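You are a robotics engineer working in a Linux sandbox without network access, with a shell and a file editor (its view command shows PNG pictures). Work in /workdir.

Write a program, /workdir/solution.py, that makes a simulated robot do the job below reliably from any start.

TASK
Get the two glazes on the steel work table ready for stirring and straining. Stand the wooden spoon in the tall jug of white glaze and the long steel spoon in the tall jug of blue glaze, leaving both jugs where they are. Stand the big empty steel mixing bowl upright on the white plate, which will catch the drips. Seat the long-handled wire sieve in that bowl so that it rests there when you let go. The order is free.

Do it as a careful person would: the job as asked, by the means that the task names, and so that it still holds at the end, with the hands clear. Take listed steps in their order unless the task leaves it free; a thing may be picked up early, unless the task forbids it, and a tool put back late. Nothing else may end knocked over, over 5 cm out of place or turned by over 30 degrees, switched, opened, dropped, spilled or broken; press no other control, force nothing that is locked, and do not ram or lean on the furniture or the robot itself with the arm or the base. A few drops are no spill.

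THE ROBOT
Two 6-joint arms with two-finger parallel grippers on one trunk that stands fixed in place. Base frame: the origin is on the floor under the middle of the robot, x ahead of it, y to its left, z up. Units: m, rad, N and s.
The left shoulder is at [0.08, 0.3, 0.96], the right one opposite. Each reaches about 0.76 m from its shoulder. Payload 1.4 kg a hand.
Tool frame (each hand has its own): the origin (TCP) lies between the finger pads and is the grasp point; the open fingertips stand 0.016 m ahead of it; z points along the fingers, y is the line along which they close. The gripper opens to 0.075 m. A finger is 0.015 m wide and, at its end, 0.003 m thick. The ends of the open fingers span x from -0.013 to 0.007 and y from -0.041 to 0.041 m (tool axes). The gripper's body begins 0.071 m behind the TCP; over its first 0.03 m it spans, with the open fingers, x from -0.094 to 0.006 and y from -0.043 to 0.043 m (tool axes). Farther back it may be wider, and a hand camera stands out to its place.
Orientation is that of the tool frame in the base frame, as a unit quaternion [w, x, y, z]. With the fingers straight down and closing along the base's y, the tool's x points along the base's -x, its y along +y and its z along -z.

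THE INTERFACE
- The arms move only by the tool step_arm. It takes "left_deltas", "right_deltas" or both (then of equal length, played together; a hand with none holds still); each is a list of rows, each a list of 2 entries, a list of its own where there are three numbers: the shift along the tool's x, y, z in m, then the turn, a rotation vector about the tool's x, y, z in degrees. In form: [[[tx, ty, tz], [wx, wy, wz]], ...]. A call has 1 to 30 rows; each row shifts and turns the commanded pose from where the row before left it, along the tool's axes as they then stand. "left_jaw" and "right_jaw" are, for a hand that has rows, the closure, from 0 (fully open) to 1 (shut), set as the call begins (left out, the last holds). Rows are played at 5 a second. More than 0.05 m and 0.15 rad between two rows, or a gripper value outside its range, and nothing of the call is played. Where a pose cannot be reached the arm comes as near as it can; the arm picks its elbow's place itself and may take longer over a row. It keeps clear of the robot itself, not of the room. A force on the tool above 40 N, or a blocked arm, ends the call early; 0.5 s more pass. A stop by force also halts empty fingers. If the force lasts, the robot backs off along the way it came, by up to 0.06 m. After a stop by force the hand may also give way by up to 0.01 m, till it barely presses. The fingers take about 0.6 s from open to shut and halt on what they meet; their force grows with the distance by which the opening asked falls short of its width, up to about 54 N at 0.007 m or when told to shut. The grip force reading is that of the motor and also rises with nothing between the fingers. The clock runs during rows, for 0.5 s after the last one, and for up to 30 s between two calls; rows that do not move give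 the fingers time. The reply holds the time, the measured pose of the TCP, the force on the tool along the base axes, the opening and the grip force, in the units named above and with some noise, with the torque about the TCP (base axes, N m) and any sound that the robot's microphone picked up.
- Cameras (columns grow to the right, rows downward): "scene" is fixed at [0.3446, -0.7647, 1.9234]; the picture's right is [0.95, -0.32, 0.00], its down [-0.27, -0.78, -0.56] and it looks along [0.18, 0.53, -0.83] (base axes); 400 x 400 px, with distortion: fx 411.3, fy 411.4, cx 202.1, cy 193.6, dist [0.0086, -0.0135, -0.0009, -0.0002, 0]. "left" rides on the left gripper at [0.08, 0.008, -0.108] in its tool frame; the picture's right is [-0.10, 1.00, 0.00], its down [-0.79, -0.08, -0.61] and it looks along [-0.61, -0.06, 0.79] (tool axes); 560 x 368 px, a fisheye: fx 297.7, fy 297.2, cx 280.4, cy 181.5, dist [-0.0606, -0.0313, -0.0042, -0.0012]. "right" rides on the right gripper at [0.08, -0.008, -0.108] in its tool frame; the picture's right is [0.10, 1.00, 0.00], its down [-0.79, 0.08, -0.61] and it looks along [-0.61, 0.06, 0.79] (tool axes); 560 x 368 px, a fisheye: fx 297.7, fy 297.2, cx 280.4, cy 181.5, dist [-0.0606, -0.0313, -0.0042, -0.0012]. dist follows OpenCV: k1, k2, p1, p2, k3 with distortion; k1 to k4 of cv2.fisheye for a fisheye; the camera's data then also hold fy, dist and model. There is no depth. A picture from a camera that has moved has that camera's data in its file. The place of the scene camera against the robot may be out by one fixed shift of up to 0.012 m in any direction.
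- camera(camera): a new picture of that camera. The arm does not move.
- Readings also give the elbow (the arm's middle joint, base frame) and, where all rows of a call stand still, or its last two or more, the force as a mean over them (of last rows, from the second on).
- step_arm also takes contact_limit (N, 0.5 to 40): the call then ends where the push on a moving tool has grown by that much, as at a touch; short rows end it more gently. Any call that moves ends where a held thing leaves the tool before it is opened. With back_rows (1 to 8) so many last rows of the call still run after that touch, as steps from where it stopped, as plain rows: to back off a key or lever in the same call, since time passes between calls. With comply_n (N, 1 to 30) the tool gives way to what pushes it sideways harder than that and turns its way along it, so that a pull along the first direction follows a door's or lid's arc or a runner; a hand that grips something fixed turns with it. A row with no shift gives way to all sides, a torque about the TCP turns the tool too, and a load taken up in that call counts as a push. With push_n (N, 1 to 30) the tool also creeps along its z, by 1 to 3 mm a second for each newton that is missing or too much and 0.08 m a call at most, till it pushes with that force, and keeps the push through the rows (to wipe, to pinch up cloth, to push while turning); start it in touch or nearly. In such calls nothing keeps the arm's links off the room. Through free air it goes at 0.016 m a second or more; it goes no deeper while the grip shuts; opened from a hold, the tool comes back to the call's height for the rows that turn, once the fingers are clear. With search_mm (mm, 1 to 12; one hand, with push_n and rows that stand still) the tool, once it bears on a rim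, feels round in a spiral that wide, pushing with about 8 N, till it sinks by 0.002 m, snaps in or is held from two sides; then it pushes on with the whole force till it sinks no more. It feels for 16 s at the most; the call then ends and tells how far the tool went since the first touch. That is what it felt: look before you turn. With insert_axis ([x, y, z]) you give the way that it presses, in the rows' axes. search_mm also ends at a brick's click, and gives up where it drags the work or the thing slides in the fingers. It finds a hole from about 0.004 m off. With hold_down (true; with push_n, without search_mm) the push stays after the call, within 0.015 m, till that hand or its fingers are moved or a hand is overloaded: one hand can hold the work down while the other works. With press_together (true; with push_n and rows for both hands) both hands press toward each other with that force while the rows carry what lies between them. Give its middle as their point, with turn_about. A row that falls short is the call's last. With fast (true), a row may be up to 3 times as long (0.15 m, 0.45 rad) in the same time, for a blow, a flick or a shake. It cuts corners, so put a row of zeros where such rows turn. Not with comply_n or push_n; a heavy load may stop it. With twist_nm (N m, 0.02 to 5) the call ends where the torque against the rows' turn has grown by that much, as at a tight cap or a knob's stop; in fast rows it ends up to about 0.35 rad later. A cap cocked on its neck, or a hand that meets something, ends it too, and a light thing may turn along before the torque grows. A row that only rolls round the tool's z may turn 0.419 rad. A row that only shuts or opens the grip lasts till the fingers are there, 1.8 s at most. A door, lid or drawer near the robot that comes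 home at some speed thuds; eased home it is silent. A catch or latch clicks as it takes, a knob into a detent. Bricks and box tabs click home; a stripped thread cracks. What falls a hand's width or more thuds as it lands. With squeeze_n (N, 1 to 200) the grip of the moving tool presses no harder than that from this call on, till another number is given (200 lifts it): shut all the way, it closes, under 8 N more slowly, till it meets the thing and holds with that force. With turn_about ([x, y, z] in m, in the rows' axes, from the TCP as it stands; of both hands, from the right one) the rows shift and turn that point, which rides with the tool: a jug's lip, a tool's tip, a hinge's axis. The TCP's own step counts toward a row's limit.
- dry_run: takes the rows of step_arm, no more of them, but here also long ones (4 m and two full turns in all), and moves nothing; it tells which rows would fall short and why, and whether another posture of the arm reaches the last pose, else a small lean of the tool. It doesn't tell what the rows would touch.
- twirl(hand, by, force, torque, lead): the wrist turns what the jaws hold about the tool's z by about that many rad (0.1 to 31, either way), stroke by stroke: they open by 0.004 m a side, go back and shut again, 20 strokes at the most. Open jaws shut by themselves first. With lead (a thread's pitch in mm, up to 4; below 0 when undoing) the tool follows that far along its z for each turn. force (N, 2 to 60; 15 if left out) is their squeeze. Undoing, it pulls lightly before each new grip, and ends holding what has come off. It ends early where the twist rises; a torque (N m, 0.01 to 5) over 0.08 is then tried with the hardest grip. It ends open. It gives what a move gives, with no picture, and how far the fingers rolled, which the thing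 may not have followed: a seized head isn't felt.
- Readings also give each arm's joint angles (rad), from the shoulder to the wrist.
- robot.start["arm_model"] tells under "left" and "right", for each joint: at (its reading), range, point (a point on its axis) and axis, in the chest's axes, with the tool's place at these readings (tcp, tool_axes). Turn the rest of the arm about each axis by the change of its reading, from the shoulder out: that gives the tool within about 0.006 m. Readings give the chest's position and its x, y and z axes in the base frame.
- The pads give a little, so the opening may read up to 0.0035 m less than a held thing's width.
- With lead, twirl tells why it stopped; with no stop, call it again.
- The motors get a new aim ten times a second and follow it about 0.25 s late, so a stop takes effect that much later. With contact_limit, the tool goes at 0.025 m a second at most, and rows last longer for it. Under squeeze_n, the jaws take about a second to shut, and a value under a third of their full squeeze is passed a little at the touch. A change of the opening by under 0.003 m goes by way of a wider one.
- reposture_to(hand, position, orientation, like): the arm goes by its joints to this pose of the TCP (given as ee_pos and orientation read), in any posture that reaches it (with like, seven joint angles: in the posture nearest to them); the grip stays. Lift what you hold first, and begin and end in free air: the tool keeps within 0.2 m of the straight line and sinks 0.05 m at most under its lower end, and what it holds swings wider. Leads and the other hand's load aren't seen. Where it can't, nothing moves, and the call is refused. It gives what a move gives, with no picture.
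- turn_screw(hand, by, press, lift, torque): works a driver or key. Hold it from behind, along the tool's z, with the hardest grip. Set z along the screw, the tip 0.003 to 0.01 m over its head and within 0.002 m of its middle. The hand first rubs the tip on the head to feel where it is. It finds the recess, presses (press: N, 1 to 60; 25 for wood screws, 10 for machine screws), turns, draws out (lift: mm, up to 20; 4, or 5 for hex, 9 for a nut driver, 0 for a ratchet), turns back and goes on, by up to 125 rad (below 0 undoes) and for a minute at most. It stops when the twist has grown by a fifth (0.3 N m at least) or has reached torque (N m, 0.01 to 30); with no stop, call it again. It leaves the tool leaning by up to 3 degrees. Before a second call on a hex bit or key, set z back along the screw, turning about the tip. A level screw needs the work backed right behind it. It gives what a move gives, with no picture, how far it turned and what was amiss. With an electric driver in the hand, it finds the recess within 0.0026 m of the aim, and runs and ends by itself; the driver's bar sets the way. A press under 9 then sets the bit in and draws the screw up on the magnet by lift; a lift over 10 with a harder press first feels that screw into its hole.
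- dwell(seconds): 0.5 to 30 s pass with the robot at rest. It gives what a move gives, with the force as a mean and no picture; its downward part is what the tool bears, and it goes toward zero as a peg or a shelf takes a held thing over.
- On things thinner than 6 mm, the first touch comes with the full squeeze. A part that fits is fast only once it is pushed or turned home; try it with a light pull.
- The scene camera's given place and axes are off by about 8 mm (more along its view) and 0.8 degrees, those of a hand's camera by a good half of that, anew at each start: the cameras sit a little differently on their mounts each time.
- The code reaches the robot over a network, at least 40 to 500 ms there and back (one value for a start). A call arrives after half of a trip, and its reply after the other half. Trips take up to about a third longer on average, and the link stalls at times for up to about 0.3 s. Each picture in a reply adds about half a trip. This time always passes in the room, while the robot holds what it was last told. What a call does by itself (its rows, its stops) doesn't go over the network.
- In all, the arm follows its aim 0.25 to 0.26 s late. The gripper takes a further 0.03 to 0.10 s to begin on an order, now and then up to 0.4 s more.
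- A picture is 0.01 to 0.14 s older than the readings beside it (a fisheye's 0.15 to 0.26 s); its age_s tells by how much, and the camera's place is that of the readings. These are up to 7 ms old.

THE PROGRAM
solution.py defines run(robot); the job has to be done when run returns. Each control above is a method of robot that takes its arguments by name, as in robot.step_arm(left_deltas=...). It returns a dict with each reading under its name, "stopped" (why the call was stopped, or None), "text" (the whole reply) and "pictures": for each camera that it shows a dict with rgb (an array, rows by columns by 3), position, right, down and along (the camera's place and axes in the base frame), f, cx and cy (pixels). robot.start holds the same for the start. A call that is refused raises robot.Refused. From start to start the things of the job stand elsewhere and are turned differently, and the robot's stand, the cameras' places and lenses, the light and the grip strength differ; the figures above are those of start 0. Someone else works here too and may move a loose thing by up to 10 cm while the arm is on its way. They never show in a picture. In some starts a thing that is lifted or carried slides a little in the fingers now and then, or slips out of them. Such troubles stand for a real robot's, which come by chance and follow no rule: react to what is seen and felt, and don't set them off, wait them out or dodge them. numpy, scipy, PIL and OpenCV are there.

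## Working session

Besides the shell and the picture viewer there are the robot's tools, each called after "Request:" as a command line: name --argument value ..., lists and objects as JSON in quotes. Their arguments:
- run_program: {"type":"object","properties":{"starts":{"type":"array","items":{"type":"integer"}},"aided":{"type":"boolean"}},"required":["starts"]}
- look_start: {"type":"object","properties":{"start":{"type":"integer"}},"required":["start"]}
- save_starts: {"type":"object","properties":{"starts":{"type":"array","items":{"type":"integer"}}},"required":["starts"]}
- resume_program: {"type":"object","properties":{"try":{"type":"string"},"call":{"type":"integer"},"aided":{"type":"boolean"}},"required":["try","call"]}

Start 0 reads:
time_s: 0.0
left_ee_pos: [0.308, 0.3029, 0.8844]
left_orientation: [0.005, -0.001, 1.0, 0.004]
left_ft_force: [0.3, 0.5, 0.3]
left_moment: [0.0, -0.01, -0.01]
left_opening: 0.075
left_grasp_force: 0.1
left_joint angles: [-0.005, 0.138, 0.0, 2.065, 0.929, 1.58, -0.005]
left_elbow: [0.116, 0.2999, 1.2208]
right_ee_pos: [0.2936, -0.3758, 0.8843]
right_orientation: [0.004, -0.006, 1.0, 0.003]
right_ft_force: [0.1, 0.4, -0.2]
right_moment: [0.01, 0.0, 0.01]
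right_opening: 0.075
right_grasp_force: 0.0
right_joint angles: [-0.269, 0.127, 0.0, 2.079, 0.932, 1.564, -0.281]
right_elbow: [0.1121, -0.3141, 1.222]
chest position: [0.0, -0.0001, 0.9598]
chest axes: [[1.0, 0.0, 0.0], [0.0, 1.0, 0.0], [0.0, 0.0, 1.0]]
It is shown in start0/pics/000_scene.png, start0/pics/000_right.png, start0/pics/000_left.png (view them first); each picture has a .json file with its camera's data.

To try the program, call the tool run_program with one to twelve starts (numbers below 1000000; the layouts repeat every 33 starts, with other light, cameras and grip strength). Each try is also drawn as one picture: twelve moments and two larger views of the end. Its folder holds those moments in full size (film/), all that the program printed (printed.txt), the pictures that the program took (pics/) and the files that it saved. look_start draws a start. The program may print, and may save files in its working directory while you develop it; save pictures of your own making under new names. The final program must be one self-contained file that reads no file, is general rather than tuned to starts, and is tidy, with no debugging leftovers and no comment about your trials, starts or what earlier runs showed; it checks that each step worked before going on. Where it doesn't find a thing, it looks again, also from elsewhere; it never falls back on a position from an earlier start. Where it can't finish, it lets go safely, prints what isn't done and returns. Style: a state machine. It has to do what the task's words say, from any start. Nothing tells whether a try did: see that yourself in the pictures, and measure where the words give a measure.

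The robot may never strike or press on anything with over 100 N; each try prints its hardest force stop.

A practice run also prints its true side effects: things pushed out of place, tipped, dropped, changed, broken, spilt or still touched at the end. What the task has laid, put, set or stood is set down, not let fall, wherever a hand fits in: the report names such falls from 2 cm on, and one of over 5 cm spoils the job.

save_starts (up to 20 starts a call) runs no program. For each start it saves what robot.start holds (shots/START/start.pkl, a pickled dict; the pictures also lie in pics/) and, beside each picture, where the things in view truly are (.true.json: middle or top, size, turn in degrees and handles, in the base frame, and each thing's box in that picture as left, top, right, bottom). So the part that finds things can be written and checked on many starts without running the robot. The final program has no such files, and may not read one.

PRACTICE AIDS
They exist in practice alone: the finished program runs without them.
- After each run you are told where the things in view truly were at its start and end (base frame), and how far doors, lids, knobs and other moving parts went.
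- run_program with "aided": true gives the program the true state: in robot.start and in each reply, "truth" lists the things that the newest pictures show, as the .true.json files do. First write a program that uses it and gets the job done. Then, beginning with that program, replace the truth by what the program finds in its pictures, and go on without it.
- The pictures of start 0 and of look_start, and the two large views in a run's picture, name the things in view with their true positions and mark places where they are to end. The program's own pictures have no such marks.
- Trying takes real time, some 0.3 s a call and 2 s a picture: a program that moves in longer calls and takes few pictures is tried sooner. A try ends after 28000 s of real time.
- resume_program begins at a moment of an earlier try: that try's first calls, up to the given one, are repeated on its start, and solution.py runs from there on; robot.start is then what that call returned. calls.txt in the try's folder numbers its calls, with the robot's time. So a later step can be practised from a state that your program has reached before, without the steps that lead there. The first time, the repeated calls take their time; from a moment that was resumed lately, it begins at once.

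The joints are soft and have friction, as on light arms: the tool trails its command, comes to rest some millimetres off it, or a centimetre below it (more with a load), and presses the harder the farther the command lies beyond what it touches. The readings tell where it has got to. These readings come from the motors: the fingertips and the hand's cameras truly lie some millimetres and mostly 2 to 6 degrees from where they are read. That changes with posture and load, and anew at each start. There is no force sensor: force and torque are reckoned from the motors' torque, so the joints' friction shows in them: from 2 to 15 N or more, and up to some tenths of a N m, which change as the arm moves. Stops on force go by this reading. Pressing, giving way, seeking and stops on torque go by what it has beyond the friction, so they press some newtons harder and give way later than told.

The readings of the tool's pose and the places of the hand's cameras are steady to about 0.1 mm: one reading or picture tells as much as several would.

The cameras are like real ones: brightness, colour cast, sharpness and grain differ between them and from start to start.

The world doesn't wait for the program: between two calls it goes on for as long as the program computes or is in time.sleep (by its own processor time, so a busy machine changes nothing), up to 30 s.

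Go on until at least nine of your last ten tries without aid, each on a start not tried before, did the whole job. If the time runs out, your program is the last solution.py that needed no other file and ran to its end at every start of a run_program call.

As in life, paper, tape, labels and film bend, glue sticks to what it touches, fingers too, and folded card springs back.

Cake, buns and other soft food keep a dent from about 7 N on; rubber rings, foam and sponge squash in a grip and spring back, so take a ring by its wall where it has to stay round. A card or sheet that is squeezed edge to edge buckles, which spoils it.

```bash
cd /workdir; ls -laR . | head -50; cat start0/pics/*.json; nproc; free -g; python3 -c "import cv2, scipy, numpy; print(cv2.__version__, scipy.__version__, numpy.__version__)"; pip list 2>/dev/null
```

```text
.:
total 16
drwxr-xr-x  4 agent agent 4096 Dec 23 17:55 .
drwxr-xr-x 22 root  root  4096 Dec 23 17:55 ..
drwxr-xr-x  2 agent agent 4096 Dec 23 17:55 pics
drwxr-xr-x  3 agent agent 4096 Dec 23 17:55 start0

./pics:
total 8
drwxr-xr-x 2 agent agent 4096 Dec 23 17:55 .
drwxr-xr-x 4 agent agent 4096 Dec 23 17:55 ..

./start0:
total 12
drwxr-xr-x 3 agent agent 4096 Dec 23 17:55 .
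drwxr-xr-x 4 agent agent 4096 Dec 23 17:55 ..
drwxr-xr-x 2 agent agent 4096 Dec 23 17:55 pics

./start0/pics:
total 896
drwxr-xr-x 2 agent agent   4096 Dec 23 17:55 .
drwxr-xr-x 3 agent agent   4096 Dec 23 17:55 ..
-rw-r--r-- 1 agent agent    278 Jan  1  1970 000_left.json
-rw-r--r-- 1 agent agent 323277 Jan  1  1970 000_left.png
-rw-r--r-- 1 agent agent    277 Jan  1  1970 000_right.json
-rw-r--r-- 1 agent agent 311558 Jan  1  1970 000_right.png
-rw-r--r-- 1 agent agent    279 Jan  1  1970 000_scene.json
-rw-r--r-- 1 agent agent 256010 Jan  1  1970 000_scene.png
{"position": [0.2267, 0.3097, 0.9915], "right": [0.0961, 0.9953, 0.0093], "down": [0.7805, -0.0811, 0.6199], "along": [0.6178, -0.0523, -0.7847], "f": 297.7, "cx": 280.4, "cy": 181.5, "fy": 297.2, "dist": [-0.0606, -0.0313, -0.0042, -0.0012], "model": "fisheye", "age_s": 0.184}{"position": [0.2134, -0.3852, 0.9915], "right": [-0.1094, 0.994, 0.0054], "down": [0.7822, 0.0827, 0.6175], "along": [0.6134, 0.0717, -0.7865], "f": 297.7, "cx": 280.4, "cy": 181.5, "fy": 297.2, "dist": [-0.0606, -0.0313, -0.0042, -0.0012], "model": "fisheye", "age_s": 0.177}{"position": [0.3446, -0.7647, 1.9234], "right": [0.9465, -0.3227, 0.0], "down": [-0.2672, -0.7838, -0.5606], "along": [0.1809, 0.5306, -0.8281], "f": 411.3, "cx": 202.1, "cy": 193.6, "fy": 411.4, "dist": [0.0086, -0.0135, -0.0009, -0.0002, 0], "model": "radial", "age_s": 0.118}2
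               total        used        free      shared  buff/cache   available
Mem:               3           0           3           0           0           3
Swap:              0           0           0
4.12.0 1.16.1 2.3.5
```

View /workdir/start0/pics/000_scene.png

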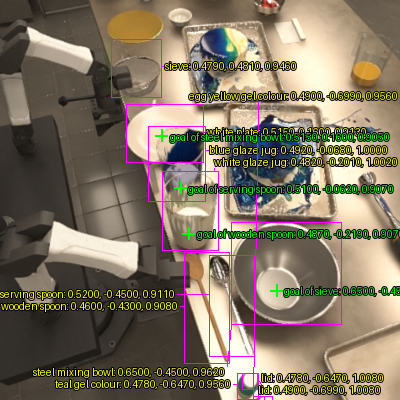

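View /workdir/start0/pics/000_right.png

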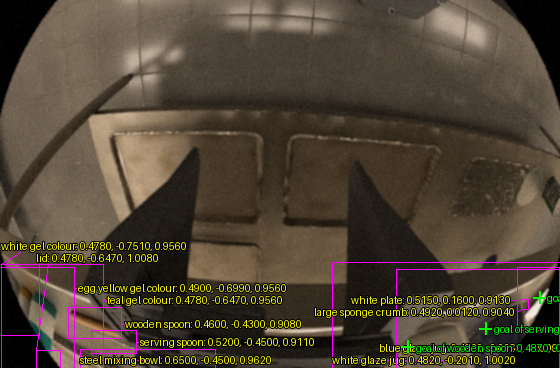

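View /workdir/start0/pics/000_left.png

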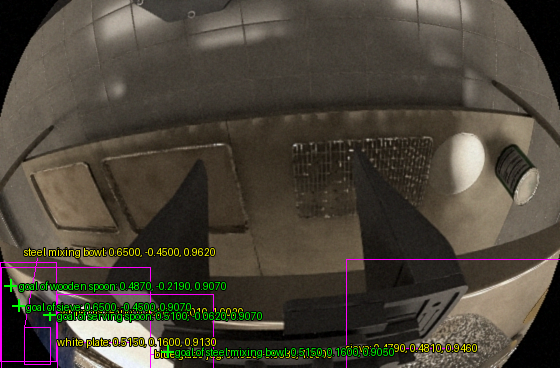

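Request:
save_starts --starts '[0,1,2,3,4,5,6,7,8,9,10,11,12,13,14,15,16,17,18,19]'

```text
shots/0: start.pkl, pics/000_scene.true.json, pics/000_right.true.json, pics/000_left.true.json
shots/1: start.pkl, pics/000_scene.true.json, pics/000_right.true.json, pics/000_left.true.json
shots/2: start.pkl, pics/000_scene.true.json, pics/000_right.true.json, pics/000_left.true.json
shots/3: start.pkl, pics/000_scene.true.json, pics/000_right.true.json, pics/000_left.true.json
shots/4: start.pkl, pics/000_scene.true.json, pics/000_right.true.json, pics/000_left.true.json
shots/5: start.pkl, pics/000_scene.true.json, pics/000_right.true.json, pics/000_left.true.json
shots/6: start.pkl, pics/000_scene.true.json, pics/000_right.true.json, pics/000_left.true.json
shots/7: start.pkl, pics/000_scene.true.json, pics/000_right.true.json, pics/000_left.true.json
shots/8: start.pkl, pics/000_scene.true.json, pics/000_right.true.json, pics/000_left.true.json
shots/9: start.pkl, pics/000_scene.true.json, pics/000_right.true.json, pics/000_left.true.json
shots/10: start.pkl, pics/000_scene.true.json, pics/000_right.true.json, pics/000_left.true.json
shots/11: start.pkl, pics/000_scene.true.json, pics/000_right.true.json, pics/000_left.true.json
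shots/12: start.pkl, pics/000_scene.true.json, pics/000_right.true.json, pics/000_left.true.json
shots/13: start.pkl, pics/000_scene.true.json, pics/000_right.true.json, pics/000_left.true.json
shots/14: start.pkl, pics/000_scene.true.json, pics/000_right.true.json, pics/000_left.true.json
shots/15: start.pkl, pics/000_scene.true.json, pics/000_right.true.json, pics/000_left.true.json
shots/16: start.pkl, pics/000_scene.true.json, pics/000_right.true.json, pics/000_left.true.json
shots/17: start.pkl, pics/000_scene.true.json, pics/000_right.true.json, pics/000_left.true.json
shots/18: start.pkl, pics/000_scene.true.json, pics/000_right.true.json, pics/000_left.true.json
shots/19: start.pkl, pics/000_scene.true.json, pics/000_right.true.json, pics/000_left.true.json
```

Request:
save_starts --starts '[20,21,22,23,24,25,26,27,28,29,30,31,32,33,34,35,36,37,38,39]'

```text
shots/20: start.pkl, pics/000_scene.true.json, pics/000_right.true.json, pics/000_left.true.json
shots/21: start.pkl, pics/000_scene.true.json, pics/000_right.true.json, pics/000_left.true.json
shots/22: start.pkl, pics/000_scene.true.json, pics/000_right.true.json, pics/000_left.true.json
shots/23: start.pkl, pics/000_scene.true.json, pics/000_right.true.json, pics/000_left.true.json
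shots/24: start.pkl, pics/000_scene.true.json, pics/000_right.true.json, pics/000_left.true.json
shots/25: start.pkl, pics/000_scene.true.json, pics/000_right.true.json, pics/000_left.true.json
shots/26: start.pkl, pics/000_scene.true.json, pics/000_right.true.json, pics/000_left.true.json
shots/27: start.pkl, pics/000_scene.true.json, pics/000_right.true.json, pics/000_left.true.json
shots/28: start.pkl, pics/000_scene.true.json, pics/000_right.true.json, pics/000_left.true.json
shots/29: start.pkl, pics/000_scene.true.json, pics/000_right.true.json, pics/000_left.true.json
shots/30: start.pkl, pics/000_scene.true.json, pics/000_right.true.json, pics/000_left.true.json
shots/31: start.pkl, pics/000_scene.true.json, pics/000_right.true.json, pics/000_left.true.json
shots/32: start.pkl, pics/000_scene.true.json, pics/000_right.true.json, pics/000_left.true.json
shots/33: start.pkl, pics/000_scene.true.json, pics/000_right.true.json, pics/000_left.true.json
shots/34: start.pkl, pics/000_scene.true.json, pics/000_right.true.json, pics/000_left.true.json
shots/35: start.pkl, pics/000_scene.true.json, pics/000_right.true.json, pics/000_left.true.json
shots/36: start.pkl, pics/000_scene.true.json, pics/000_right.true.json, pics/000_left.true.json
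shots/37: start.pkl, pics/000_scene.true.json, pics/000_right.true.json, pics/000_left.true.json
shots/38: start.pkl, pics/000_scene.true.json, pics/000_right.true.json, pics/000_left.true.json
shots/39: start.pkl, pics/000_scene.true.json, pics/000_right.true.json, pics/000_left.true.json
```

```bash
cd /workdir; ls shots/0 shots/0/pics; python3 -m json.tool shots/0/pics/000_scene.true.json | head -300; python3 -c "
import pickle
s=pickle.load(open('shots/0/start.pkl','rb'))
for k,v in s.items():
    if k=='pictures':
        for c,p in v.items(): print(c,{a:(b if a!='rgb' else b.shape) for a,b in p.items()})
    else: print(k,':',v)
"
```

```text
shots/0:
pics
start.pkl

shots/0/pics:
000_left.json
000_left.png
000_left.true.json
000_right.json
000_right.png
000_right.true.json
000_scene.json
000_scene.png
000_scene.true.json
{
    "time_s": 0.0,
    "things": [
        {
            "name": "wooden spoon",
            "centre": [
                0.46,
                -0.43,
                0.908
            ],
            "size": [
                0.299,
                0.048,
                0.016
            ],
            "yaw": 90.0,
            "tilt": 0,
            "foot_top_z": [
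                0.9,
                0.916
            ],
            "handles": [
                [
                    0.46,
                    -0.489,
                    0.906
                ]
            ],
            "box": [
                184,
                252,
                229,
                363
            ]
        },
        {
            "name": "white glaze jug",
            "centre": [
                0.482,
                -0.201,
                1.002
            ],
            "size": [
                0.172,
                0.135,
                0.203
            ],
            "yaw": -75.0,
            "tilt": 0,
            "foot_top_z": [
                0.9,
                1.103
            ],
            "box": [
                162,
                171,
                218,
                250
            ]
        },
        {
            "name": "serving spoon",
            "centre": [
                0.52,
                -0.45,
                0.911
            ],
            "size": [
                0.268,
                0.057,
                0.021
            ],
            "yaw": 90.0,
            "tilt": 0,
            "foot_top_z": [
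                0.9,
                0.922
            ],
            "handles": [
                [
                    0.52,
                    -0.487,
                    0.91
                ]
            ],
            "box": [
                209,
                255,
                254,
                356
            ]
        },
        {
            "name": "blue glaze jug",
            "centre": [
                0.492,
                -0.068,
                1.0
            ],
            "size": [
                0.164,
                0.127,
                0.2
            ],
            "yaw": 16.0,
            "tilt": 0,
            "foot_top_z": [
                0.9,
                1.1
            ],
            "box": [
                148,
                126,
                205,
                201
            ]
        },
        {
            "name": "steel mixing bowl",
            "centre": [
                0.65,
                -0.45,
                0.962
            ],
            "size": [
                0.26,
                0.256,
                0.125
            ],
            "yaw": 90.0,
            "tilt": 0,
            "foot_top_z": [
                0.9,
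                1.025
            ],
            "box": [
                231,
                222,
                341,
                324
            ]
        },
        {
            "name": "plate",
            "top": [
                0.515,
                0.16,
                0.905
            ],
            "size": [
                0.129,
                0.129
            ],
            "yaw": 90.0
        },
        {
            "name": "sieve",
            "centre": [
                0.479,
                0.481,
                0.946
            ],
            "size": [
                0.347,
                0.17,
                0.093
            ],
            "yaw": 95.0,
            "tilt": 0,
            "foot_top_z": [
                0.9,
                0.993
            ],
            "handles": [
                [
                    0.469,
                    0.589,
                    0.961
                ]
            ],
            "box": [
                111,
                39,
                161,
                97
            ]
        },
        {
            "name": "white plate",
            "centre": [
                0.515,
                0.16,
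                0.913
            ],
            "size": [
                0.256,
                0.256,
                0.026
            ],
            "yaw": 90.0,
            "tilt": 0,
            "foot_top_z": [
                0.9,
                0.926
            ],
            "box": [
                126,
                104,
                203,
                162
            ]
        },
        {
            "name": "teal gel colour",
            "centre": [
                0.478,
                -0.647,
                0.956
            ],
            "size": [
                0.042,
                0.042,
                0.113
            ],
            "yaw": 85.0,
            "tilt": 0,
            "foot_top_z": [
                0.9,
                1.013
            ],
            "box": [
                237,
                373,
                258,
                399
            ]
        },
        {
            "name": "large sponge crumb",
            "centre": [
                0.492,
                0.012,
                0.904
            ],
            "size": [
                0.011,
                0.01,
                0.007
            ],
            "yaw": 110.0,
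            "tilt": 0,
            "foot_top_z": [
                0.9,
                0.907
            ]
        },
        {
            "name": "lid",
            "centre": [
                0.478,
                -0.647,
                1.008
            ],
            "size": [
                0.028,
                0.028,
                0.016
            ],
            "yaw": 85.0,
            "tilt": 0,
            "foot_top_z": [
                1.0,
                1.016
            ],
            "box": [
                242,
                373,
                257,
                389
            ]
        },
        {
            "name": "egg yellow gel colour",
            "centre": [
                0.49,
                -0.699,
                0.956
            ],
            "size": [
                0.042,
                0.042,
                0.113
            ],
            "yaw": 100.0,
            "tilt": 0,
            "foot_top_z": [
                0.9,
                1.013
            ],
            "box": [
stopped : None
text : time_s: 0.0
left_ee_pos: [0.308, 0.3029, 0.8844]
left_orientation: [0.005, -0.001, 1.0, 0.004]
left_ft_force: [0.3, 0.5, 0.3]
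left_moment: [0.0, -0.01, -0.01]
left_opening: 0.075
left_grasp_force: 0.1
left_joint angles: [-0.005, 0.138, 0.0, 2.065, 0.929, 1.58, -0.005]
left_elbow: [0.116, 0.2999, 1.2208]
right_ee_pos: [0.2936, -0.3758, 0.8843]
right_orientation: [0.004, -0.006, 1.0, 0.003]
right_ft_force: [0.1, 0.4, -0.2]
right_moment: [0.01, 0.0, 0.01]
right_opening: 0.075
right_grasp_force: 0.0
right_joint angles: [-0.269, 0.127, 0.0, 2.079, 0.932, 1.564, -0.281]
right_elbow: [0.1121, -0.3141, 1.222]
chest position: [0.0, -0.0001, 0.9598]
chest axes: [[1.0, 0.0, 0.0], [0.0, 1.0, 0.0], [0.0, 0.0, 1.0]]
time_s : 0.0
left_ee_pos : [0.308, 0.3029, 0.8844]
left_orientation : [0.005, -0.001, 1.0, 0.004]
left_ft_force : [0.3, 0.5, 0.3]
left_moment : [0.0, -0.01, -0.01]
left_opening : 0.075
left_grasp_force : 0.1
left_joint angles : [-0.005, 0.138, 0.0, 2.065, 0.929, 1.58, -0.005]
left_elbow : [0.116, 0.2999, 1.2208]
right_ee_pos : [0.2936, -0.3758, 0.8843]
right_orientation : [0.004, -0.006, 1.0, 0.003]
right_ft_force : [0.1, 0.4, -0.2]
right_moment : [0.01, 0.0, 0.01]
right_opening : 0.075
right_grasp_force : 0.0
right_joint angles : [-0.269, 0.127, 0.0, 2.079, 0.932, 1.564, -0.281]
right_elbow : [0.1121, -0.3141, 1.222]
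chest position : [0.0, -0.0001, 0.9598]
chest axes : [[1.0, 0.0, 0.0], [0.0, 1.0, 0.0], [0.0, 0.0, 1.0]]
scene {'position': array([ 0.3446, -0.7647,  1.9234]), 'right': array([ 0.9465, -0.3227,  0.    ]), 'down': array([-0.2672, -0.7838, -0.5606]), 'along': array([ 0.1809,  0.5306, -0.8281]), 'f': 411.3, 'cx': 202.1, 'cy': 193.6, 'fy': 411.4, 'dist': array([ 0.0086, -0.0135, -0.0009, -0.0002,  0.    ]), 'model': 'radial', 'age_s': 0.118, 'rgb': (400, 400, 3)}
right {'position': array([ 0.2134, -0.3852,  0.9915]), 'right': array([-0.1094,  0.994 ,  0.0054]), 'down': array([0.7822, 0.0827, 0.6175]), 'along': array([ 0.6134,  0.0717, -0.7865]), 'f': 297.7, 'cx': 280.4, 'cy': 181.5, 'fy': 297.2, 'dist': array([-0.0606, -0.0313, -0.0042, -0.0012]), 'model': 'fisheye', 'age_s': 0.177, 'rgb': (368, 560, 3)}
left {'position': array([0.2267, 0.3097, 0.9915]), 'right': array([0.0961, 0.9953, 0.0093]), 'down': array([ 0.7805, -0.0811,  0.6199]), 'along': array([ 0.6178, -0.0523, -0.7847]), 'f': 297.7, 'cx': 280.4, 'cy': 181.5, 'fy': 297.2, 'dist': array([-0.0606, -0.0313, -0.0042, -0.0012]), 'model': 'fisheye', 'age_s': 0.184, 'rgb': (368, 560, 3)}
arm_model : {'left': {'at': [-0.00541, 0.13806, 0.0, 2.06438, 0.92852, 1.57917, -0.00454], 'range': [[-2.58309, 3.01942], [-1.53589, 2.05949], [0.0, 0.0], [0.03491, 3.05433], [-1.53589, 1.53589], [0.03491, 3.10669], [-2.05949, 2.05949]], 'point': [[0.06, 0.3, -0.0409], [0.08, 0.3001, 0.0], [0.08, 0.3001, 0.0], [0.1163, 0.3003, 0.2615], [0.3495, 0.3016, 0.1652], [0.3898, 0.3018, 0.0917], [0.3506, 0.3019, 0.056]], 'axis': [[0.0, 0.0, -1.0], [-0.0055, 1.0, 0.0], [0.0, 0.0, 0.0], [-0.0055, 1.0, 0.0], [-0.0055, 1.0, 0.0], [0.9999, 0.0055, 0.0106], [-0.0105, -0.0085, 0.9999]], 'slides': [False, False, False, False, False, False, False], 'tcp':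 [0.308, 0.303, -0.0755], 'tool_axes': [[-0.9999, -0.001, -0.0105], [-0.0011, 1.0, 0.0085], [0.0105, 0.0085, -0.9999]]}, 'right': {'at': [-0.26913, 0.12793, 0.0, 2.07781, 0.93131, 1.56329, -0.28065], 'range': [[-2.58309, 3.01942], [-1.53589, 2.05949], [0.0, 0.0], [0.03491, 3.05433], [-1.53589, 1.53589], [0.03491, 3.10669], [-2.05949, 2.05949]], 'point': [[0.06, -0.3, -0.0409], [0.0793, -0.3053, 0.0], [0.0793, -0.3053, 0.0], [0.1118, -0.3143, 0.2618], [0.3362, -0.3762, 0.1648], [0.3746, -0.3868, 0.091], [0.3367, -0.3761, 0.0555]], 'axis': [[0.0, 0.0, 1.0], [0.2659, 0.964, 0.0], [0.0, 0.0, 0.0], [0.2659, 0.964, 0.0], [0.2659, 0.964, 0.0], [-0.964, 0.2659, -0.0044], [0.0063, 0.0061, -1.0]], 'slides': [False, False, False, False, False, False, False], 'tcp': [0.2936, -0.3758, -0.0758], 'tool_axes': [[-0.9999, -0.0115, -0.0063], [-0.0116, 0.9999, 0.006], [0.0063, 0.0061, -1.0]]}}
```

```bash
cd /workdir; mkdir -p dev; cat > dev/common.py <<'E'
import pickle, json, numpy as np, cv2
def load(s):
    st=pickle.load(open(f'/workdir/shots/{s}/start.pkl','rb'))
    tr={}
    for c in ('left','right','scene'):
        for t in json.load(open(f'/workdir/shots/{s}/pics/000_{c}.true.json'))['things']:
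            tr[t['name']]=t
    return st,tr
def save(n,rgb): cv2.imwrite(n,np.ascontiguousarray(rgb[...,::-1]))
E
cat > dev/a.py <<'E'
from common import *
for g in range(4):
    ims=[]
    for s in range(g*9,g*9+9):
        st,tr=load(s)
        im=cv2.resize(st['pictures']['scene']['rgb'],(560,560),interpolation=cv2.INTER_CUBIC)
        cv2.putText(im,str(s),(5,25),0,0.9,(255,0,0),2)
        ims.append(im)
    save(f'm{g}.png',np.vstack([np.hstack(ims[i*3:i*3+3]) for i in range(3)]))
names=set()
for s in range(40):
    st,tr=load(s); names|=set(tr)
print(names)
for n in ['wooden spoon','serving spoon','white glaze jug','blue glaze jug','steel mixing bowl','white plate','sieve']:
    print(n)
    for s in range(35):
        st,tr=load(s)
        t=tr.get(n)
        if t: print(' ',s,t['centre'],t['size'],t['yaw'],t['tilt'],t.get('handles',''))
        else: print(' ',s,None)
E
cd dev; python3 a.py
```

```text
{'serving spoon', 'red rubber spatula', 'lid', 'blue glaze jug', 'teal gel colour', 'white plate', 'gold cake board', 'white gel colour', 'plate', 'sieve', 'egg yellow gel colour', 'utensil crock', 'large sponge crumb', 'steel mixing bowl', 'wooden spoon', 'griddle stand', 'white glaze jug'}
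wooden spoon
  0 [0.46, -0.43, 0.908] [0.299, 0.048, 0.016] 90.0 0 [[0.46, -0.489, 0.906]]
  1 [0.51, -0.38, 0.908] [0.299, 0.048, 0.016] 90.0 0 [[0.51, -0.439, 0.906]]
  2 [0.46, -0.38, 0.908] [0.299, 0.048, 0.016] 90.0 0 [[0.46, -0.439, 0.906]]
  3 [0.46, -0.43, 0.908] [0.299, 0.048, 0.016] 90.0 0 [[0.46, -0.489, 0.906]]
  4 [0.46, -0.43, 0.908] [0.299, 0.048, 0.016] 90.0 0 [[0.46, -0.489, 0.906]]
  5 [0.51, -0.43, 0.908] [0.299, 0.048, 0.016] 90.0 0 [[0.51, -0.489, 0.906]]
  6 [0.46, -0.43, 0.908] [0.299, 0.048, 0.016] 90.0 0 [[0.46, -0.489, 0.906]]
  7 [0.46, -0.43, 0.908] [0.299, 0.048, 0.016] 90.0 0 [[0.46, -0.489, 0.906]]
  8 [0.46, -0.43, 0.908] [0.299, 0.048, 0.016] 90.0 0 [[0.46, -0.489, 0.906]]
  9 [0.46, -0.43, 0.908] [0.299, 0.048, 0.016] 90.0 0 [[0.46, -0.489, 0.906]]
  10 [0.46, -0.43, 0.908] [0.299, 0.048, 0.016] 90.0 0 [[0.46, -0.489, 0.906]]
  11 [0.46, -0.43, 0.908] [0.299, 0.048, 0.016] 90.0 0 [[0.46, -0.489, 0.906]]
  12 [0.46, -0.43, 0.908] [0.299, 0.048, 0.016] 90.0 0 [[0.46, -0.489, 0.906]]
  13 [0.46, -0.38, 0.908] [0.299, 0.048, 0.016] 90.0 0 [[0.46, -0.439, 0.906]]
  14 [0.51, -0.38, 0.908] [0.299, 0.048, 0.016] 90.0 0 [[0.51, -0.439, 0.906]]
  15 [0.46, -0.43, 0.908] [0.299, 0.048, 0.016] 90.0 0 [[0.46, -0.489, 0.906]]
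  16 [0.46, -0.43, 0.908] [0.299, 0.048, 0.016] 90.0 0 [[0.46, -0.489, 0.906]]
  17 [0.46, -0.43, 0.908] [0.299, 0.048, 0.016] 90.0 0 [[0.46, -0.489, 0.906]]
  18 [0.46, -0.43, 0.908] [0.299, 0.048, 0.016] 90.0 0 [[0.46, -0.489, 0.906]]
  19 [0.46, -0.43, 0.908] [0.299, 0.048, 0.016] 90.0 0 [[0.46, -0.489, 0.906]]
  20 [0.46, -0.43, 0.908] [0.299, 0.048, 0.016] 90.0 0 [[0.46, -0.489, 0.906]]
  21 [0.46, -0.43, 0.908] [0.299, 0.048, 0.016] 90.0 0 [[0.46, -0.489, 0.906]]
  22 [0.46, -0.38, 0.908] [0.299, 0.048, 0.016] 90.0 0 [[0.46, -0.439, 0.906]]
  23 [0.46, -0.43, 0.908] [0.299, 0.048, 0.016] 90.0 0 [[0.46, -0.489, 0.906]]
  24 [0.51, -0.38, 0.908] [0.299, 0.048, 0.016] 90.0 0 [[0.51, -0.439, 0.906]]
  25 [0.46, -0.38, 0.908] [0.299, 0.048, 0.016] 90.0 0 [[0.46, -0.439, 0.906]]
  26 [0.46, -0.43, 0.908] [0.299, 0.048, 0.016] 90.0 0 [[0.46, -0.489, 0.906]]
  27 [0.41, -0.48, 0.908] [0.299, 0.048, 0.016] 90.0 0 [[0.41, -0.539, 0.906]]
  28 [0.46, -0.43, 0.908] [0.299, 0.048, 0.016] 90.0 0 [[0.46, -0.489, 0.906]]
  29 [0.41, -0.48, 0.908] [0.299, 0.048, 0.016] 90.0 0 [[0.41, -0.539, 0.906]]
  30 [0.46, -0.43, 0.908] [0.299, 0.048, 0.016] 90.0 0 [[0.46, -0.489, 0.906]]
  31 [0.46, -0.43, 0.908] [0.299, 0.048, 0.016] 90.0 0 [[0.46, -0.489, 0.906]]
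  32 [0.41, -0.28, 0.908] [0.299, 0.048, 0.016] 90.0 0 [[0.41, -0.339, 0.906]]
  33 [0.46, -0.43, 0.908] [0.299, 0.048, 0.016] 90.0 0 [[0.46, -0.489, 0.906]]
  34 [0.51, -0.38, 0.908] [0.299, 0.048, 0.016] 90.0 0 [[0.51, -0.439, 0.906]]
serving spoon
  0 [0.52, -0.45, 0.911] [0.268, 0.057, 0.021] 90.0 0 [[0.52, -0.487, 0.91]]
  1 [0.57, -0.4, 0.911] [0.268, 0.057, 0.021] 90.0 0 [[0.57, -0.437, 0.91]]
  2 [0.52, -0.4, 0.911] [0.268, 0.057, 0.021] 90.0 0 [[0.52, -0.437, 0.91]]
  3 [0.52, -0.45, 0.911] [0.268, 0.057, 0.021] 90.0 0 [[0.52, -0.487, 0.91]]
  4 [0.52, -0.45, 0.911] [0.268, 0.057, 0.021] 90.0 0 [[0.52, -0.487, 0.91]]
  5 [0.57, -0.45, 0.911] [0.268, 0.057, 0.021] 90.0 0 [[0.57, -0.487, 0.91]]
  6 [0.52, -0.45, 0.911] [0.268, 0.057, 0.021] 90.0 0 [[0.52, -0.487, 0.91]]
  7 [0.52, -0.45, 0.911] [0.268, 0.057, 0.021] 90.0 0 [[0.52, -0.487, 0.91]]
  8 [0.52, -0.45, 0.911] [0.268, 0.057, 0.021] 90.0 0 [[0.52, -0.487, 0.91]]
  9 [0.52, -0.45, 0.911] [0.268, 0.057, 0.021] 90.0 0 [[0.52, -0.487, 0.91]]
  10 [0.52, -0.45, 0.911] [0.268, 0.057, 0.021] 90.0 0 [[0.52, -0.487, 0.91]]
  11 [0.52, -0.45, 0.911] [0.268, 0.057, 0.021] 90.0 0 [[0.52, -0.487, 0.91]]
  12 [0.52, -0.45, 0.911] [0.268, 0.057, 0.021] 90.0 0 [[0.52, -0.487, 0.91]]
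  13 [0.52, -0.4, 0.911] [0.268, 0.057, 0.021] 90.0 0 [[0.52, -0.437, 0.91]]
  14 [0.57, -0.4, 0.911] [0.268, 0.057, 0.021] 90.0 0 [[0.57, -0.437, 0.91]]
  15 [0.52, -0.45, 0.911] [0.268, 0.057, 0.021] 90.0 0 [[0.52, -0.487, 0.91]]
  16 [0.52, -0.45, 0.911] [0.268, 0.057, 0.021] 90.0 0 [[0.52, -0.487, 0.91]]
  17 [0.52, -0.45, 0.911] [0.268, 0.057, 0.021] 90.0 0 [[0.52, -0.487, 0.91]]
  18 [0.52, -0.45, 0.911] [0.268, 0.057, 0.021] 90.0 0 [[0.52, -0.487, 0.91]]
  19 [0.52, -0.45, 0.911] [0.268, 0.057, 0.021] 90.0 0 [[0.52, -0.487, 0.91]]
  20 [0.52, -0.45, 0.911] [0.268, 0.057, 0.021] 90.0 0 [[0.52, -0.487, 0.91]]
  21 [0.52, -0.45, 0.911] [0.268, 0.057, 0.021] 90.0 0 [[0.52, -0.487, 0.91]]
  22 [0.52, -0.4, 0.911] [0.268, 0.057, 0.021] 90.0 0 [[0.52, -0.437, 0.91]]
  23 [0.52, -0.45, 0.911] [0.268, 0.057, 0.021] 90.0 0 [[0.52, -0.487, 0.91]]
  24 [0.57, -0.4, 0.911] [0.268, 0.057, 0.021] 90.0 0 [[0.57, -0.437, 0.91]]
  25 [0.52, -0.4, 0.911] [0.268, 0.057, 0.021] 90.0 0 [[0.52, -0.437, 0.91]]
  26 [0.52, -0.45, 0.911] [0.268, 0.057, 0.021] 90.0 0 [[0.52, -0.487, 0.91]]
  27 [0.667, -0.401, 0.911] [0.268, 0.057, 0.021] -3.0 0 [[0.63, -0.399, 0.91]]
  28 [0.52, -0.45, 0.911] [0.268, 0.057, 0.021] 90.0 0 [[0.52, -0.487, 0.91]]
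  29 [0.47, -0.5, 0.911] [0.268, 0.057, 0.021] 90.0 0 [[0.47, -0.537, 0.91]]
  30 [0.52, -0.45, 0.911] [0.268, 0.057, 0.021] 90.0 0 [[0.52, -0.487, 0.91]]
  31 [0.52, -0.45, 0.911] [0.268, 0.057, 0.021] 90.0 0 [[0.52, -0.487, 0.91]]
  32 [0.649, -0.202, 0.911] [0.268, 0.057, 0.021] 2.0 0 [[0.611, -0.204, 0.91]]
  33 [0.52, -0.45, 0.911] [0.268, 0.057, 0.021] 90.0 0 [[0.52, -0.487, 0.91]]
  34 [0.57, -0.4, 0.911] [0.268, 0.057, 0.021] 90.0 0 [[0.57, -0.437, 0.91]]
white glaze jug
  0 [0.482, -0.201, 1.002] [0.172, 0.135, 0.203] -75.0 0 
  1 [0.532, -0.151, 1.002] [0.172, 0.135, 0.203] -75.0 0 
  2 [0.482, -0.151, 1.002] [0.172, 0.135, 0.203] -75.0 0 
  3 [0.482, -0.201, 1.002] [0.172, 0.135, 0.203] -75.0 0 
  4 [0.482, -0.201, 1.002] [0.172, 0.135, 0.203] -75.0 0 
  5 [0.532, -0.201, 1.002] [0.172, 0.135, 0.203] -75.0 0 
  6 [0.482, -0.201, 1.002] [0.172, 0.135, 0.203] -75.0 0 
  7 [0.482, -0.201, 1.002] [0.172, 0.135, 0.203] -75.0 0 
  8 [0.482, -0.201, 1.002] [0.172, 0.135, 0.203] -75.0 0 
  9 [0.482, -0.201, 1.002] [0.172, 0.135, 0.203] -75.0 0 
  10 [0.482, -0.201, 1.002] [0.172, 0.135, 0.203] -75.0 0 
  11 [0.482, -0.201, 1.002] [0.172, 0.135, 0.203] -75.0 0 
  12 [0.482, -0.201, 1.002] [0.172, 0.135, 0.203] -75.0 0 
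  13 [0.482, -0.151, 1.002] [0.172, 0.135, 0.203] -75.0 0 
  14 [0.532, -0.151, 1.002] [0.172, 0.135, 0.203] -75.0 0 
  15 [0.482, -0.201, 1.002] [0.172, 0.135, 0.203] -75.0 0 
  16 [0.482, -0.201, 1.002] [0.172, 0.135, 0.203] -75.0 0 
  17 [0.482, -0.201, 1.002] [0.172, 0.135, 0.203] -75.0 0 
  18 [0.482, -0.201, 1.002] [0.172, 0.135, 0.203] -75.0 0 
  19 [0.482, -0.201, 1.002] [0.172, 0.135, 0.203] -75.0 0 
  20 [0.482, -0.201, 1.002] [0.172, 0.135, 0.203] -75.0 0 
  21 [0.482, -0.201, 1.002] [0.172, 0.135, 0.203] -75.0 0 
  22 [0.482, -0.151, 1.002] [0.172, 0.135, 0.203] -75.0 0 
  23 [0.482, -0.201, 1.002] [0.172, 0.135, 0.203] -75.0 0 
  24 [0.532, -0.151, 1.002] [0.172, 0.135, 0.203] -75.0 0 
  25 [0.482, -0.151, 1.002] [0.172, 0.135, 0.203] -75.0 0 
  26 [0.482, -0.201, 1.002] [0.172, 0.135, 0.203] -75.0 0 
  27 [0.432, -0.251, 1.002] [0.172, 0.135, 0.203] -75.0 0 
  28 [0.482, -0.201, 1.002] [0.172, 0.135, 0.203] -75.0 0 
  29 [0.432, -0.251, 1.002] [0.172, 0.135, 0.203] -75.0 0 
  30 [0.482, -0.201, 1.002] [0.172, 0.135, 0.203] -75.0 0 
  31 [0.482, -0.201, 1.002] [0.172, 0.135, 0.203] -75.0 0 
  32 [0.432, -0.051, 1.002] [0.172, 0.135, 0.203] -75.0 0 
  33 [0.482, -0.201, 1.002] [0.172, 0.135, 0.203] -75.0 0 
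  34 [0.532, -0.151, 1.002] [0.172, 0.135, 0.203] -75.0 0 
blue glaze jug
  0 [0.492, -0.068, 1.0] [0.164, 0.127, 0.2] 16.0 0 
  1 [0.542, -0.018, 1.0] [0.164, 0.127, 0.2] 16.0 0 
  2 [0.492, -0.018, 1.0] [0.164, 0.127, 0.2] 16.0 0 
  3 [0.492, -0.068, 1.0] [0.164, 0.127, 0.2] 16.0 0 
  4 [0.492, -0.068, 1.0] [0.164, 0.127, 0.2] 16.0 0 
  5 [0.542, -0.068, 1.0] [0.164, 0.127, 0.2] 16.0 0 
  6 [0.492, -0.068, 1.0] [0.164, 0.127, 0.2] 16.0 0 
  7 [0.492, -0.068, 1.0] [0.164, 0.127, 0.2] 16.0 0 
  8 [0.492, -0.068, 1.0] [0.164, 0.127, 0.2] 16.0 0 
  9 [0.492, -0.068, 1.0] [0.164, 0.127, 0.2] 16.0 0 
  10 [0.492, -0.068, 1.0] [0.164, 0.127, 0.2] 16.0 0 
  11 [0.492, -0.068, 1.0] [0.164, 0.127, 0.2] 16.0 0 
  12 [0.492, -0.068, 1.0] [0.164, 0.127, 0.2] 16.0 0 
  13 [0.492, -0.018, 1.0] [0.164, 0.127, 0.2] 16.0 0 
  14 [0.542, -0.018, 1.0] [0.164, 0.127, 0.2] 16.0 0 
  15 [0.492, -0.068, 1.0] [0.164, 0.127, 0.2] 16.0 0 
  16 [0.492, -0.068, 1.0] [0.164, 0.127, 0.2] 16.0 0 
  17 [0.492, -0.068, 1.0] [0.164, 0.127, 0.2] 16.0 0 
  18 [0.492, -0.068, 1.0] [0.164, 0.127, 0.2] 16.0 0 
  19 [0.492, -0.068, 1.0] [0.164, 0.127, 0.2] 16.0 0 
  20 [0.492, -0.068, 1.0] [0.164, 0.127, 0.2] 16.0 0 
  21 [0.492, -0.068, 1.0] [0.164, 0.127, 0.2] 16.0 0 
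  22 [0.492, -0.018, 1.0] [0.164, 0.127, 0.2] 16.0 0 
  23 [0.492, -0.068, 1.0] [0.164, 0.127, 0.2] 16.0 0 
  24 [0.542, -0.018, 1.0] [0.164, 0.127, 0.2] 16.0 0 
  25 [0.492, -0.018, 1.0] [0.164, 0.127, 0.2] 16.0 0 
  26 [0.492, -0.068, 1.0] [0.164, 0.127, 0.2] 16.0 0 
  27 [0.442, -0.118, 1.0] [0.164, 0.127, 0.2] 16.0 0 
  28 [0.492, -0.068, 1.0] [0.164, 0.127, 0.2] 16.0 0 
  29 [0.442, -0.118, 1.0] [0.164, 0.127, 0.2] 16.0 0 
  30 [0.492, -0.068, 1.0] [0.164, 0.127, 0.2] 16.0 0 
  31 [0.492, -0.068, 1.0] [0.164, 0.127, 0.2] 16.0 0 
  32 [0.442, 0.082, 1.0] [0.164, 0.127, 0.2] 16.0 0 
  33 [0.492, -0.068, 1.0] [0.164, 0.127, 0.2] 16.0 0 
  34 [0.542, -0.018, 1.0] [0.164, 0.127, 0.2] 16.0 0 
steel mixing bowl
  0 [0.65, -0.45, 0.962] [0.26, 0.256, 0.125] 90.0 0 
  1 [0.7, -0.4, 0.962] [0.26, 0.256, 0.125] 90.0 0 
  2 [0.65, -0.4, 0.962] [0.26, 0.256, 0.125] 90.0 0 
  3 [0.65, -0.45, 0.962] [0.26, 0.256, 0.125] 90.0 0 
  4 [0.65, -0.45, 0.962] [0.26, 0.256, 0.125] 90.0 0 
  5 [0.7, -0.45, 0.962] [0.26, 0.256, 0.125] 90.0 0 
  6 [0.65, -0.45, 0.962] [0.26, 0.256, 0.125] 90.0 0 
  7 [0.65, -0.45, 0.962] [0.26, 0.256, 0.125] 90.0 0 
  8 [0.65, -0.45, 0.962] [0.26, 0.256, 0.125] 90.0 0 
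  9 [0.65, -0.45, 0.962] [0.26, 0.256, 0.125] 90.0 0 
  10 [0.65, -0.45, 0.962] [0.26, 0.256, 0.125] 90.0 0 
  11 [0.65, -0.45, 0.962] [0.26, 0.256, 0.125] 90.0 0 
  12 [0.65, -0.45, 0.962] [0.26, 0.256, 0.125] 90.0 0 
  13 [0.65, -0.4, 0.962] [0.26, 0.256, 0.125] 90.0 0 
  14 [0.7, -0.4, 0.962] [0.26, 0.256, 0.125] 90.0 0 
  15 [0.65, -0.45, 0.962] [0.26, 0.256, 0.125] 90.0 0 
  16 [0.65, -0.45, 0.962] [0.26, 0.256, 0.125] 90.0 0 
  17 [0.65, -0.45, 0.962] [0.26, 0.256, 0.125] 90.0 0 
  18 [0.65, -0.45, 0.962] [0.26, 0.256, 0.125] 90.0 0 
  19 [0.65, -0.45, 0.962] [0.26, 0.256, 0.125] 90.0 0 
  20 [0.65, -0.45, 0.962] [0.26, 0.256, 0.125] 90.0 0 
  21 [0.65, -0.45, 0.962] [0.26, 0.256, 0.125] 90.0 0 
  22 [0.65, -0.4, 0.962] [0.26, 0.256, 0.125] 90.0 0 
  23 [0.65, -0.45, 0.962] [0.26, 0.256, 0.125] 90.0 0 
  24 [0.7, -0.4, 0.962] [0.26, 0.256, 0.125] 90.0 0 
  25 [0.65, -0.4, 0.962] [0.26, 0.256, 0.125] 90.0 0 
  26 [0.65, -0.45, 0.962] [0.26, 0.256, 0.125] 90.0 0 
  27 [0.66, -0.531, 0.962] [0.26, 0.256, 0.125] -3.0 0 
  28 [0.65, -0.45, 0.962] [0.26, 0.256, 0.125] 90.0 0 
  29 [0.6, -0.5, 0.962] [0.26, 0.256, 0.125] 90.0 0 
  30 [0.65, -0.45, 0.962] [0.26, 0.256, 0.125] 90.0 0 
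  31 [0.65, -0.45, 0.962] [0.26, 0.256, 0.125] 90.0 0 
  32 [0.654, -0.332, 0.962] [0.26, 0.256, 0.125] 2.0 0 
  33 [0.65, -0.45, 0.962] [0.26, 0.256, 0.125] 90.0 0 
  34 [0.7, -0.4, 0.962] [0.26, 0.256, 0.125] 90.0 0 
white plate
  0 [0.515, 0.16, 0.913] [0.256, 0.256, 0.026] 90.0 0 
  1 [0.565, 0.21, 0.913] [0.256, 0.256, 0.026] 90.0 0 
  2 [0.515, 0.21, 0.913] [0.256, 0.256, 0.026] 90.0 0 
  3 [0.515, 0.16, 0.913] [0.256, 0.256, 0.026] 90.0 0 
  4 [0.515, 0.16, 0.913] [0.256, 0.256, 0.026] 90.0 0 
  5 [0.565, 0.16, 0.913] [0.256, 0.256, 0.026] 90.0 0 
  6 [0.515, 0.16, 0.913] [0.256, 0.256, 0.026] 90.0 0 
  7 [0.515, 0.16, 0.913] [0.256, 0.256, 0.026] 90.0 0 
  8 [0.515, 0.16, 0.913] [0.256, 0.256, 0.026] 90.0 0 
  9 [0.515, 0.16, 0.913] [0.256, 0.256, 0.026] 90.0 0 
  10 [0.515, 0.16, 0.913] [0.256, 0.256, 0.026] 90.0 0 
  11 [0.515, 0.16, 0.913] [0.256, 0.256, 0.026] 90.0 0 
  12 [0.515, 0.16, 0.913] [0.256, 0.256, 0.026] 90.0 0 
  13 [0.515, 0.21, 0.913] [0.256, 0.256, 0.026] 90.0 0 
  14 [0.565, 0.21, 0.913] [0.256, 0.256, 0.026] 90.0 0 
  15 [0.515, 0.16, 0.913] [0.256, 0.256, 0.026] 90.0 0 
  16 [0.515, 0.16, 0.913] [0.256, 0.256, 0.026] 90.0 0 
  17 [0.515, 0.16, 0.913] [0.256, 0.256, 0.026] 90.0 0 
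  18 [0.515, 0.16, 0.913] [0.256, 0.256, 0.026] 90.0 0 
  19 [0.515, 0.16, 0.913] [0.256, 0.256, 0.026] 90.0 0 
  20 [0.515, 0.16, 0.913] [0.256, 0.256, 0.026] 90.0 0 
  21 [0.515, 0.16, 0.913] [0.256, 0.256, 0.026] 90.0 0 
  22 [0.515, 0.21, 0.913] [0.256, 0.256, 0.026] 90.0 0 
  23 [0.515, 0.16, 0.913] [0.256, 0.256, 0.026] 90.0 0 
  24 [0.565, 0.21, 0.913] [0.256, 0.256, 0.026] 90.0 0 
  25 [0.515, 0.21, 0.913] [0.256, 0.256, 0.026] 90.0 0 
  26 [0.515, 0.16, 0.913] [0.256, 0.256, 0.026] 90.0 0 
  27 [0.465, 0.11, 0.913] [0.256, 0.256, 0.026] 90.0 0 
  28 [0.515, 0.16, 0.913] [0.256, 0.256, 0.026] 90.0 0 
  29 None
  30 [0.515, 0.16, 0.913] [0.256, 0.256, 0.026] 90.0 0 
  31 [0.515, 0.16, 0.913] [0.256, 0.256, 0.026] 90.0 0 
  32 [0.465, 0.31, 0.913] [0.256, 0.256, 0.026] 90.0 0 
  33 [0.515, 0.16, 0.913] [0.256, 0.256, 0.026] 90.0 0 
  34 [0.565, 0.21, 0.913] [0.256, 0.256, 0.026] 90.0 0 
sieve
  0 [0.479, 0.481, 0.946] [0.347, 0.17, 0.093] 95.0 0 [[0.469, 0.589, 0.961]]
  1 [0.484, 0.547, 0.946] [0.347, 0.17, 0.093] 147.0 0 [[0.393, 0.606, 0.961]]
  2 [0.419, 0.556, 0.946] [0.347, 0.17, 0.093] -172.0 0 [[0.312, 0.542, 0.961]]
  3 [0.424, 0.494, 0.946] [0.347, 0.17, 0.093] 160.0 0 [[0.323, 0.531, 0.961]]
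  4 [0.514, 0.494, 0.946] [0.347, 0.17, 0.093] 85.0 0 [[0.523, 0.602, 0.961]]
  5 [0.572, 0.506, 0.946] [0.347, 0.17, 0.093] 178.0 0 [[0.464, 0.51, 0.961]]
  6 [0.528, 0.463, 0.946] [0.347, 0.17, 0.093] 178.0 0 [[0.42, 0.467, 0.961]]
  7 [0.411, 0.509, 0.946] [0.347, 0.17, 0.093] 175.0 0 [[0.303, 0.519, 0.961]]
  8 [0.519, 0.483, 0.946] [0.347, 0.17, 0.093] 89.0 0 [[0.52, 0.591, 0.961]]
  9 [0.423, 0.466, 0.946] [0.347, 0.17, 0.093] -167.0 0 [[0.318, 0.442, 0.961]]
  10 [0.522, 0.411, 0.946] [0.347, 0.17, 0.093] -177.0 0 [[0.414, 0.406, 0.961]]
  11 [0.521, 0.489, 0.946] [0.347, 0.17, 0.093] -93.0 0 [[0.514, 0.381, 0.961]]
  12 [0.425, 0.481, 0.946] [0.347, 0.17, 0.093] -177.0 0 [[0.317, 0.476, 0.961]]
  13 [0.483, 0.527, 0.946] [0.347, 0.17, 0.093] -91.0 0 [[0.48, 0.419, 0.961]]
  14 [0.578, 0.468, 0.946] [0.347, 0.17, 0.093] -176.0 0 [[0.47, 0.462, 0.961]]
  15 [0.524, 0.496, 0.946] [0.347, 0.17, 0.093] -178.0 0 [[0.416, 0.493, 0.961]]
  16 [0.517, 0.498, 0.946] [0.347, 0.17, 0.093] -91.0 0 [[0.516, 0.39, 0.961]]
  17 [0.431, 0.467, 0.946] [0.347, 0.17, 0.093] -170.0 0 [[0.324, 0.449, 0.961]]
  18 [0.426, 0.496, 0.946] [0.347, 0.17, 0.093] 168.0 0 [[0.32, 0.519, 0.961]]
  19 [0.471, 0.479, 0.946] [0.347, 0.17, 0.093] -93.0 0 [[0.465, 0.371, 0.961]]
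  20 [0.429, 0.479, 0.946] [0.347, 0.17, 0.093] -160.0 0 [[0.327, 0.442, 0.961]]
  21 [0.537, 0.48, 0.946] [0.347, 0.17, 0.093] -89.0 0 [[0.538, 0.372, 0.961]]
  22 [0.477, 0.522, 0.946] [0.347, 0.17, 0.093] 86.0 0 [[0.485, 0.63, 0.961]]
  23 [0.527, 0.495, 0.946] [0.347, 0.17, 0.093] 89.0 0 [[0.529, 0.603, 0.961]]
  24 [0.577, 0.468, 0.946] [0.347, 0.17, 0.093] 179.0 0 [[0.469, 0.47, 0.961]]
  25 [0.526, 0.535, 0.946] [0.347, 0.17, 0.093] 176.0 0 [[0.418, 0.542, 0.961]]
  26 [0.495, 0.484, 0.946] [0.347, 0.17, 0.093] 95.0 0 [[0.486, 0.592, 0.961]]
  27 [0.48, 0.44, 0.946] [0.347, 0.17, 0.093] -180.0 0 [[0.372, 0.44, 0.961]]
  28 [0.42, 0.475, 0.946] [0.347, 0.17, 0.093] -168.0 0 [[0.314, 0.452, 0.961]]
  29 [0.461, 0.434, 0.946] [0.347, 0.17, 0.093] 90.0 0 [[0.462, 0.542, 0.961]]
  30 [0.411, 0.503, 0.946] [0.347, 0.17, 0.093] -155.0 0 [[0.313, 0.458, 0.961]]
  31 [0.477, 0.489, 0.946] [0.347, 0.17, 0.093] 94.0 0 [[0.469, 0.597, 0.961]]
  32 [0.48, 0.64, 0.946] [0.347, 0.17, 0.093] -180.0 0 [[0.372, 0.64, 0.961]]
  33 [0.479, 0.481, 0.946] [0.347, 0.17, 0.093] 95.0 0 [[0.469, 0.589, 0.961]]
  34 [0.484, 0.547, 0.946] [0.347, 0.17, 0.093] 147.0 0 [[0.393, 0.606, 0.961]]
```

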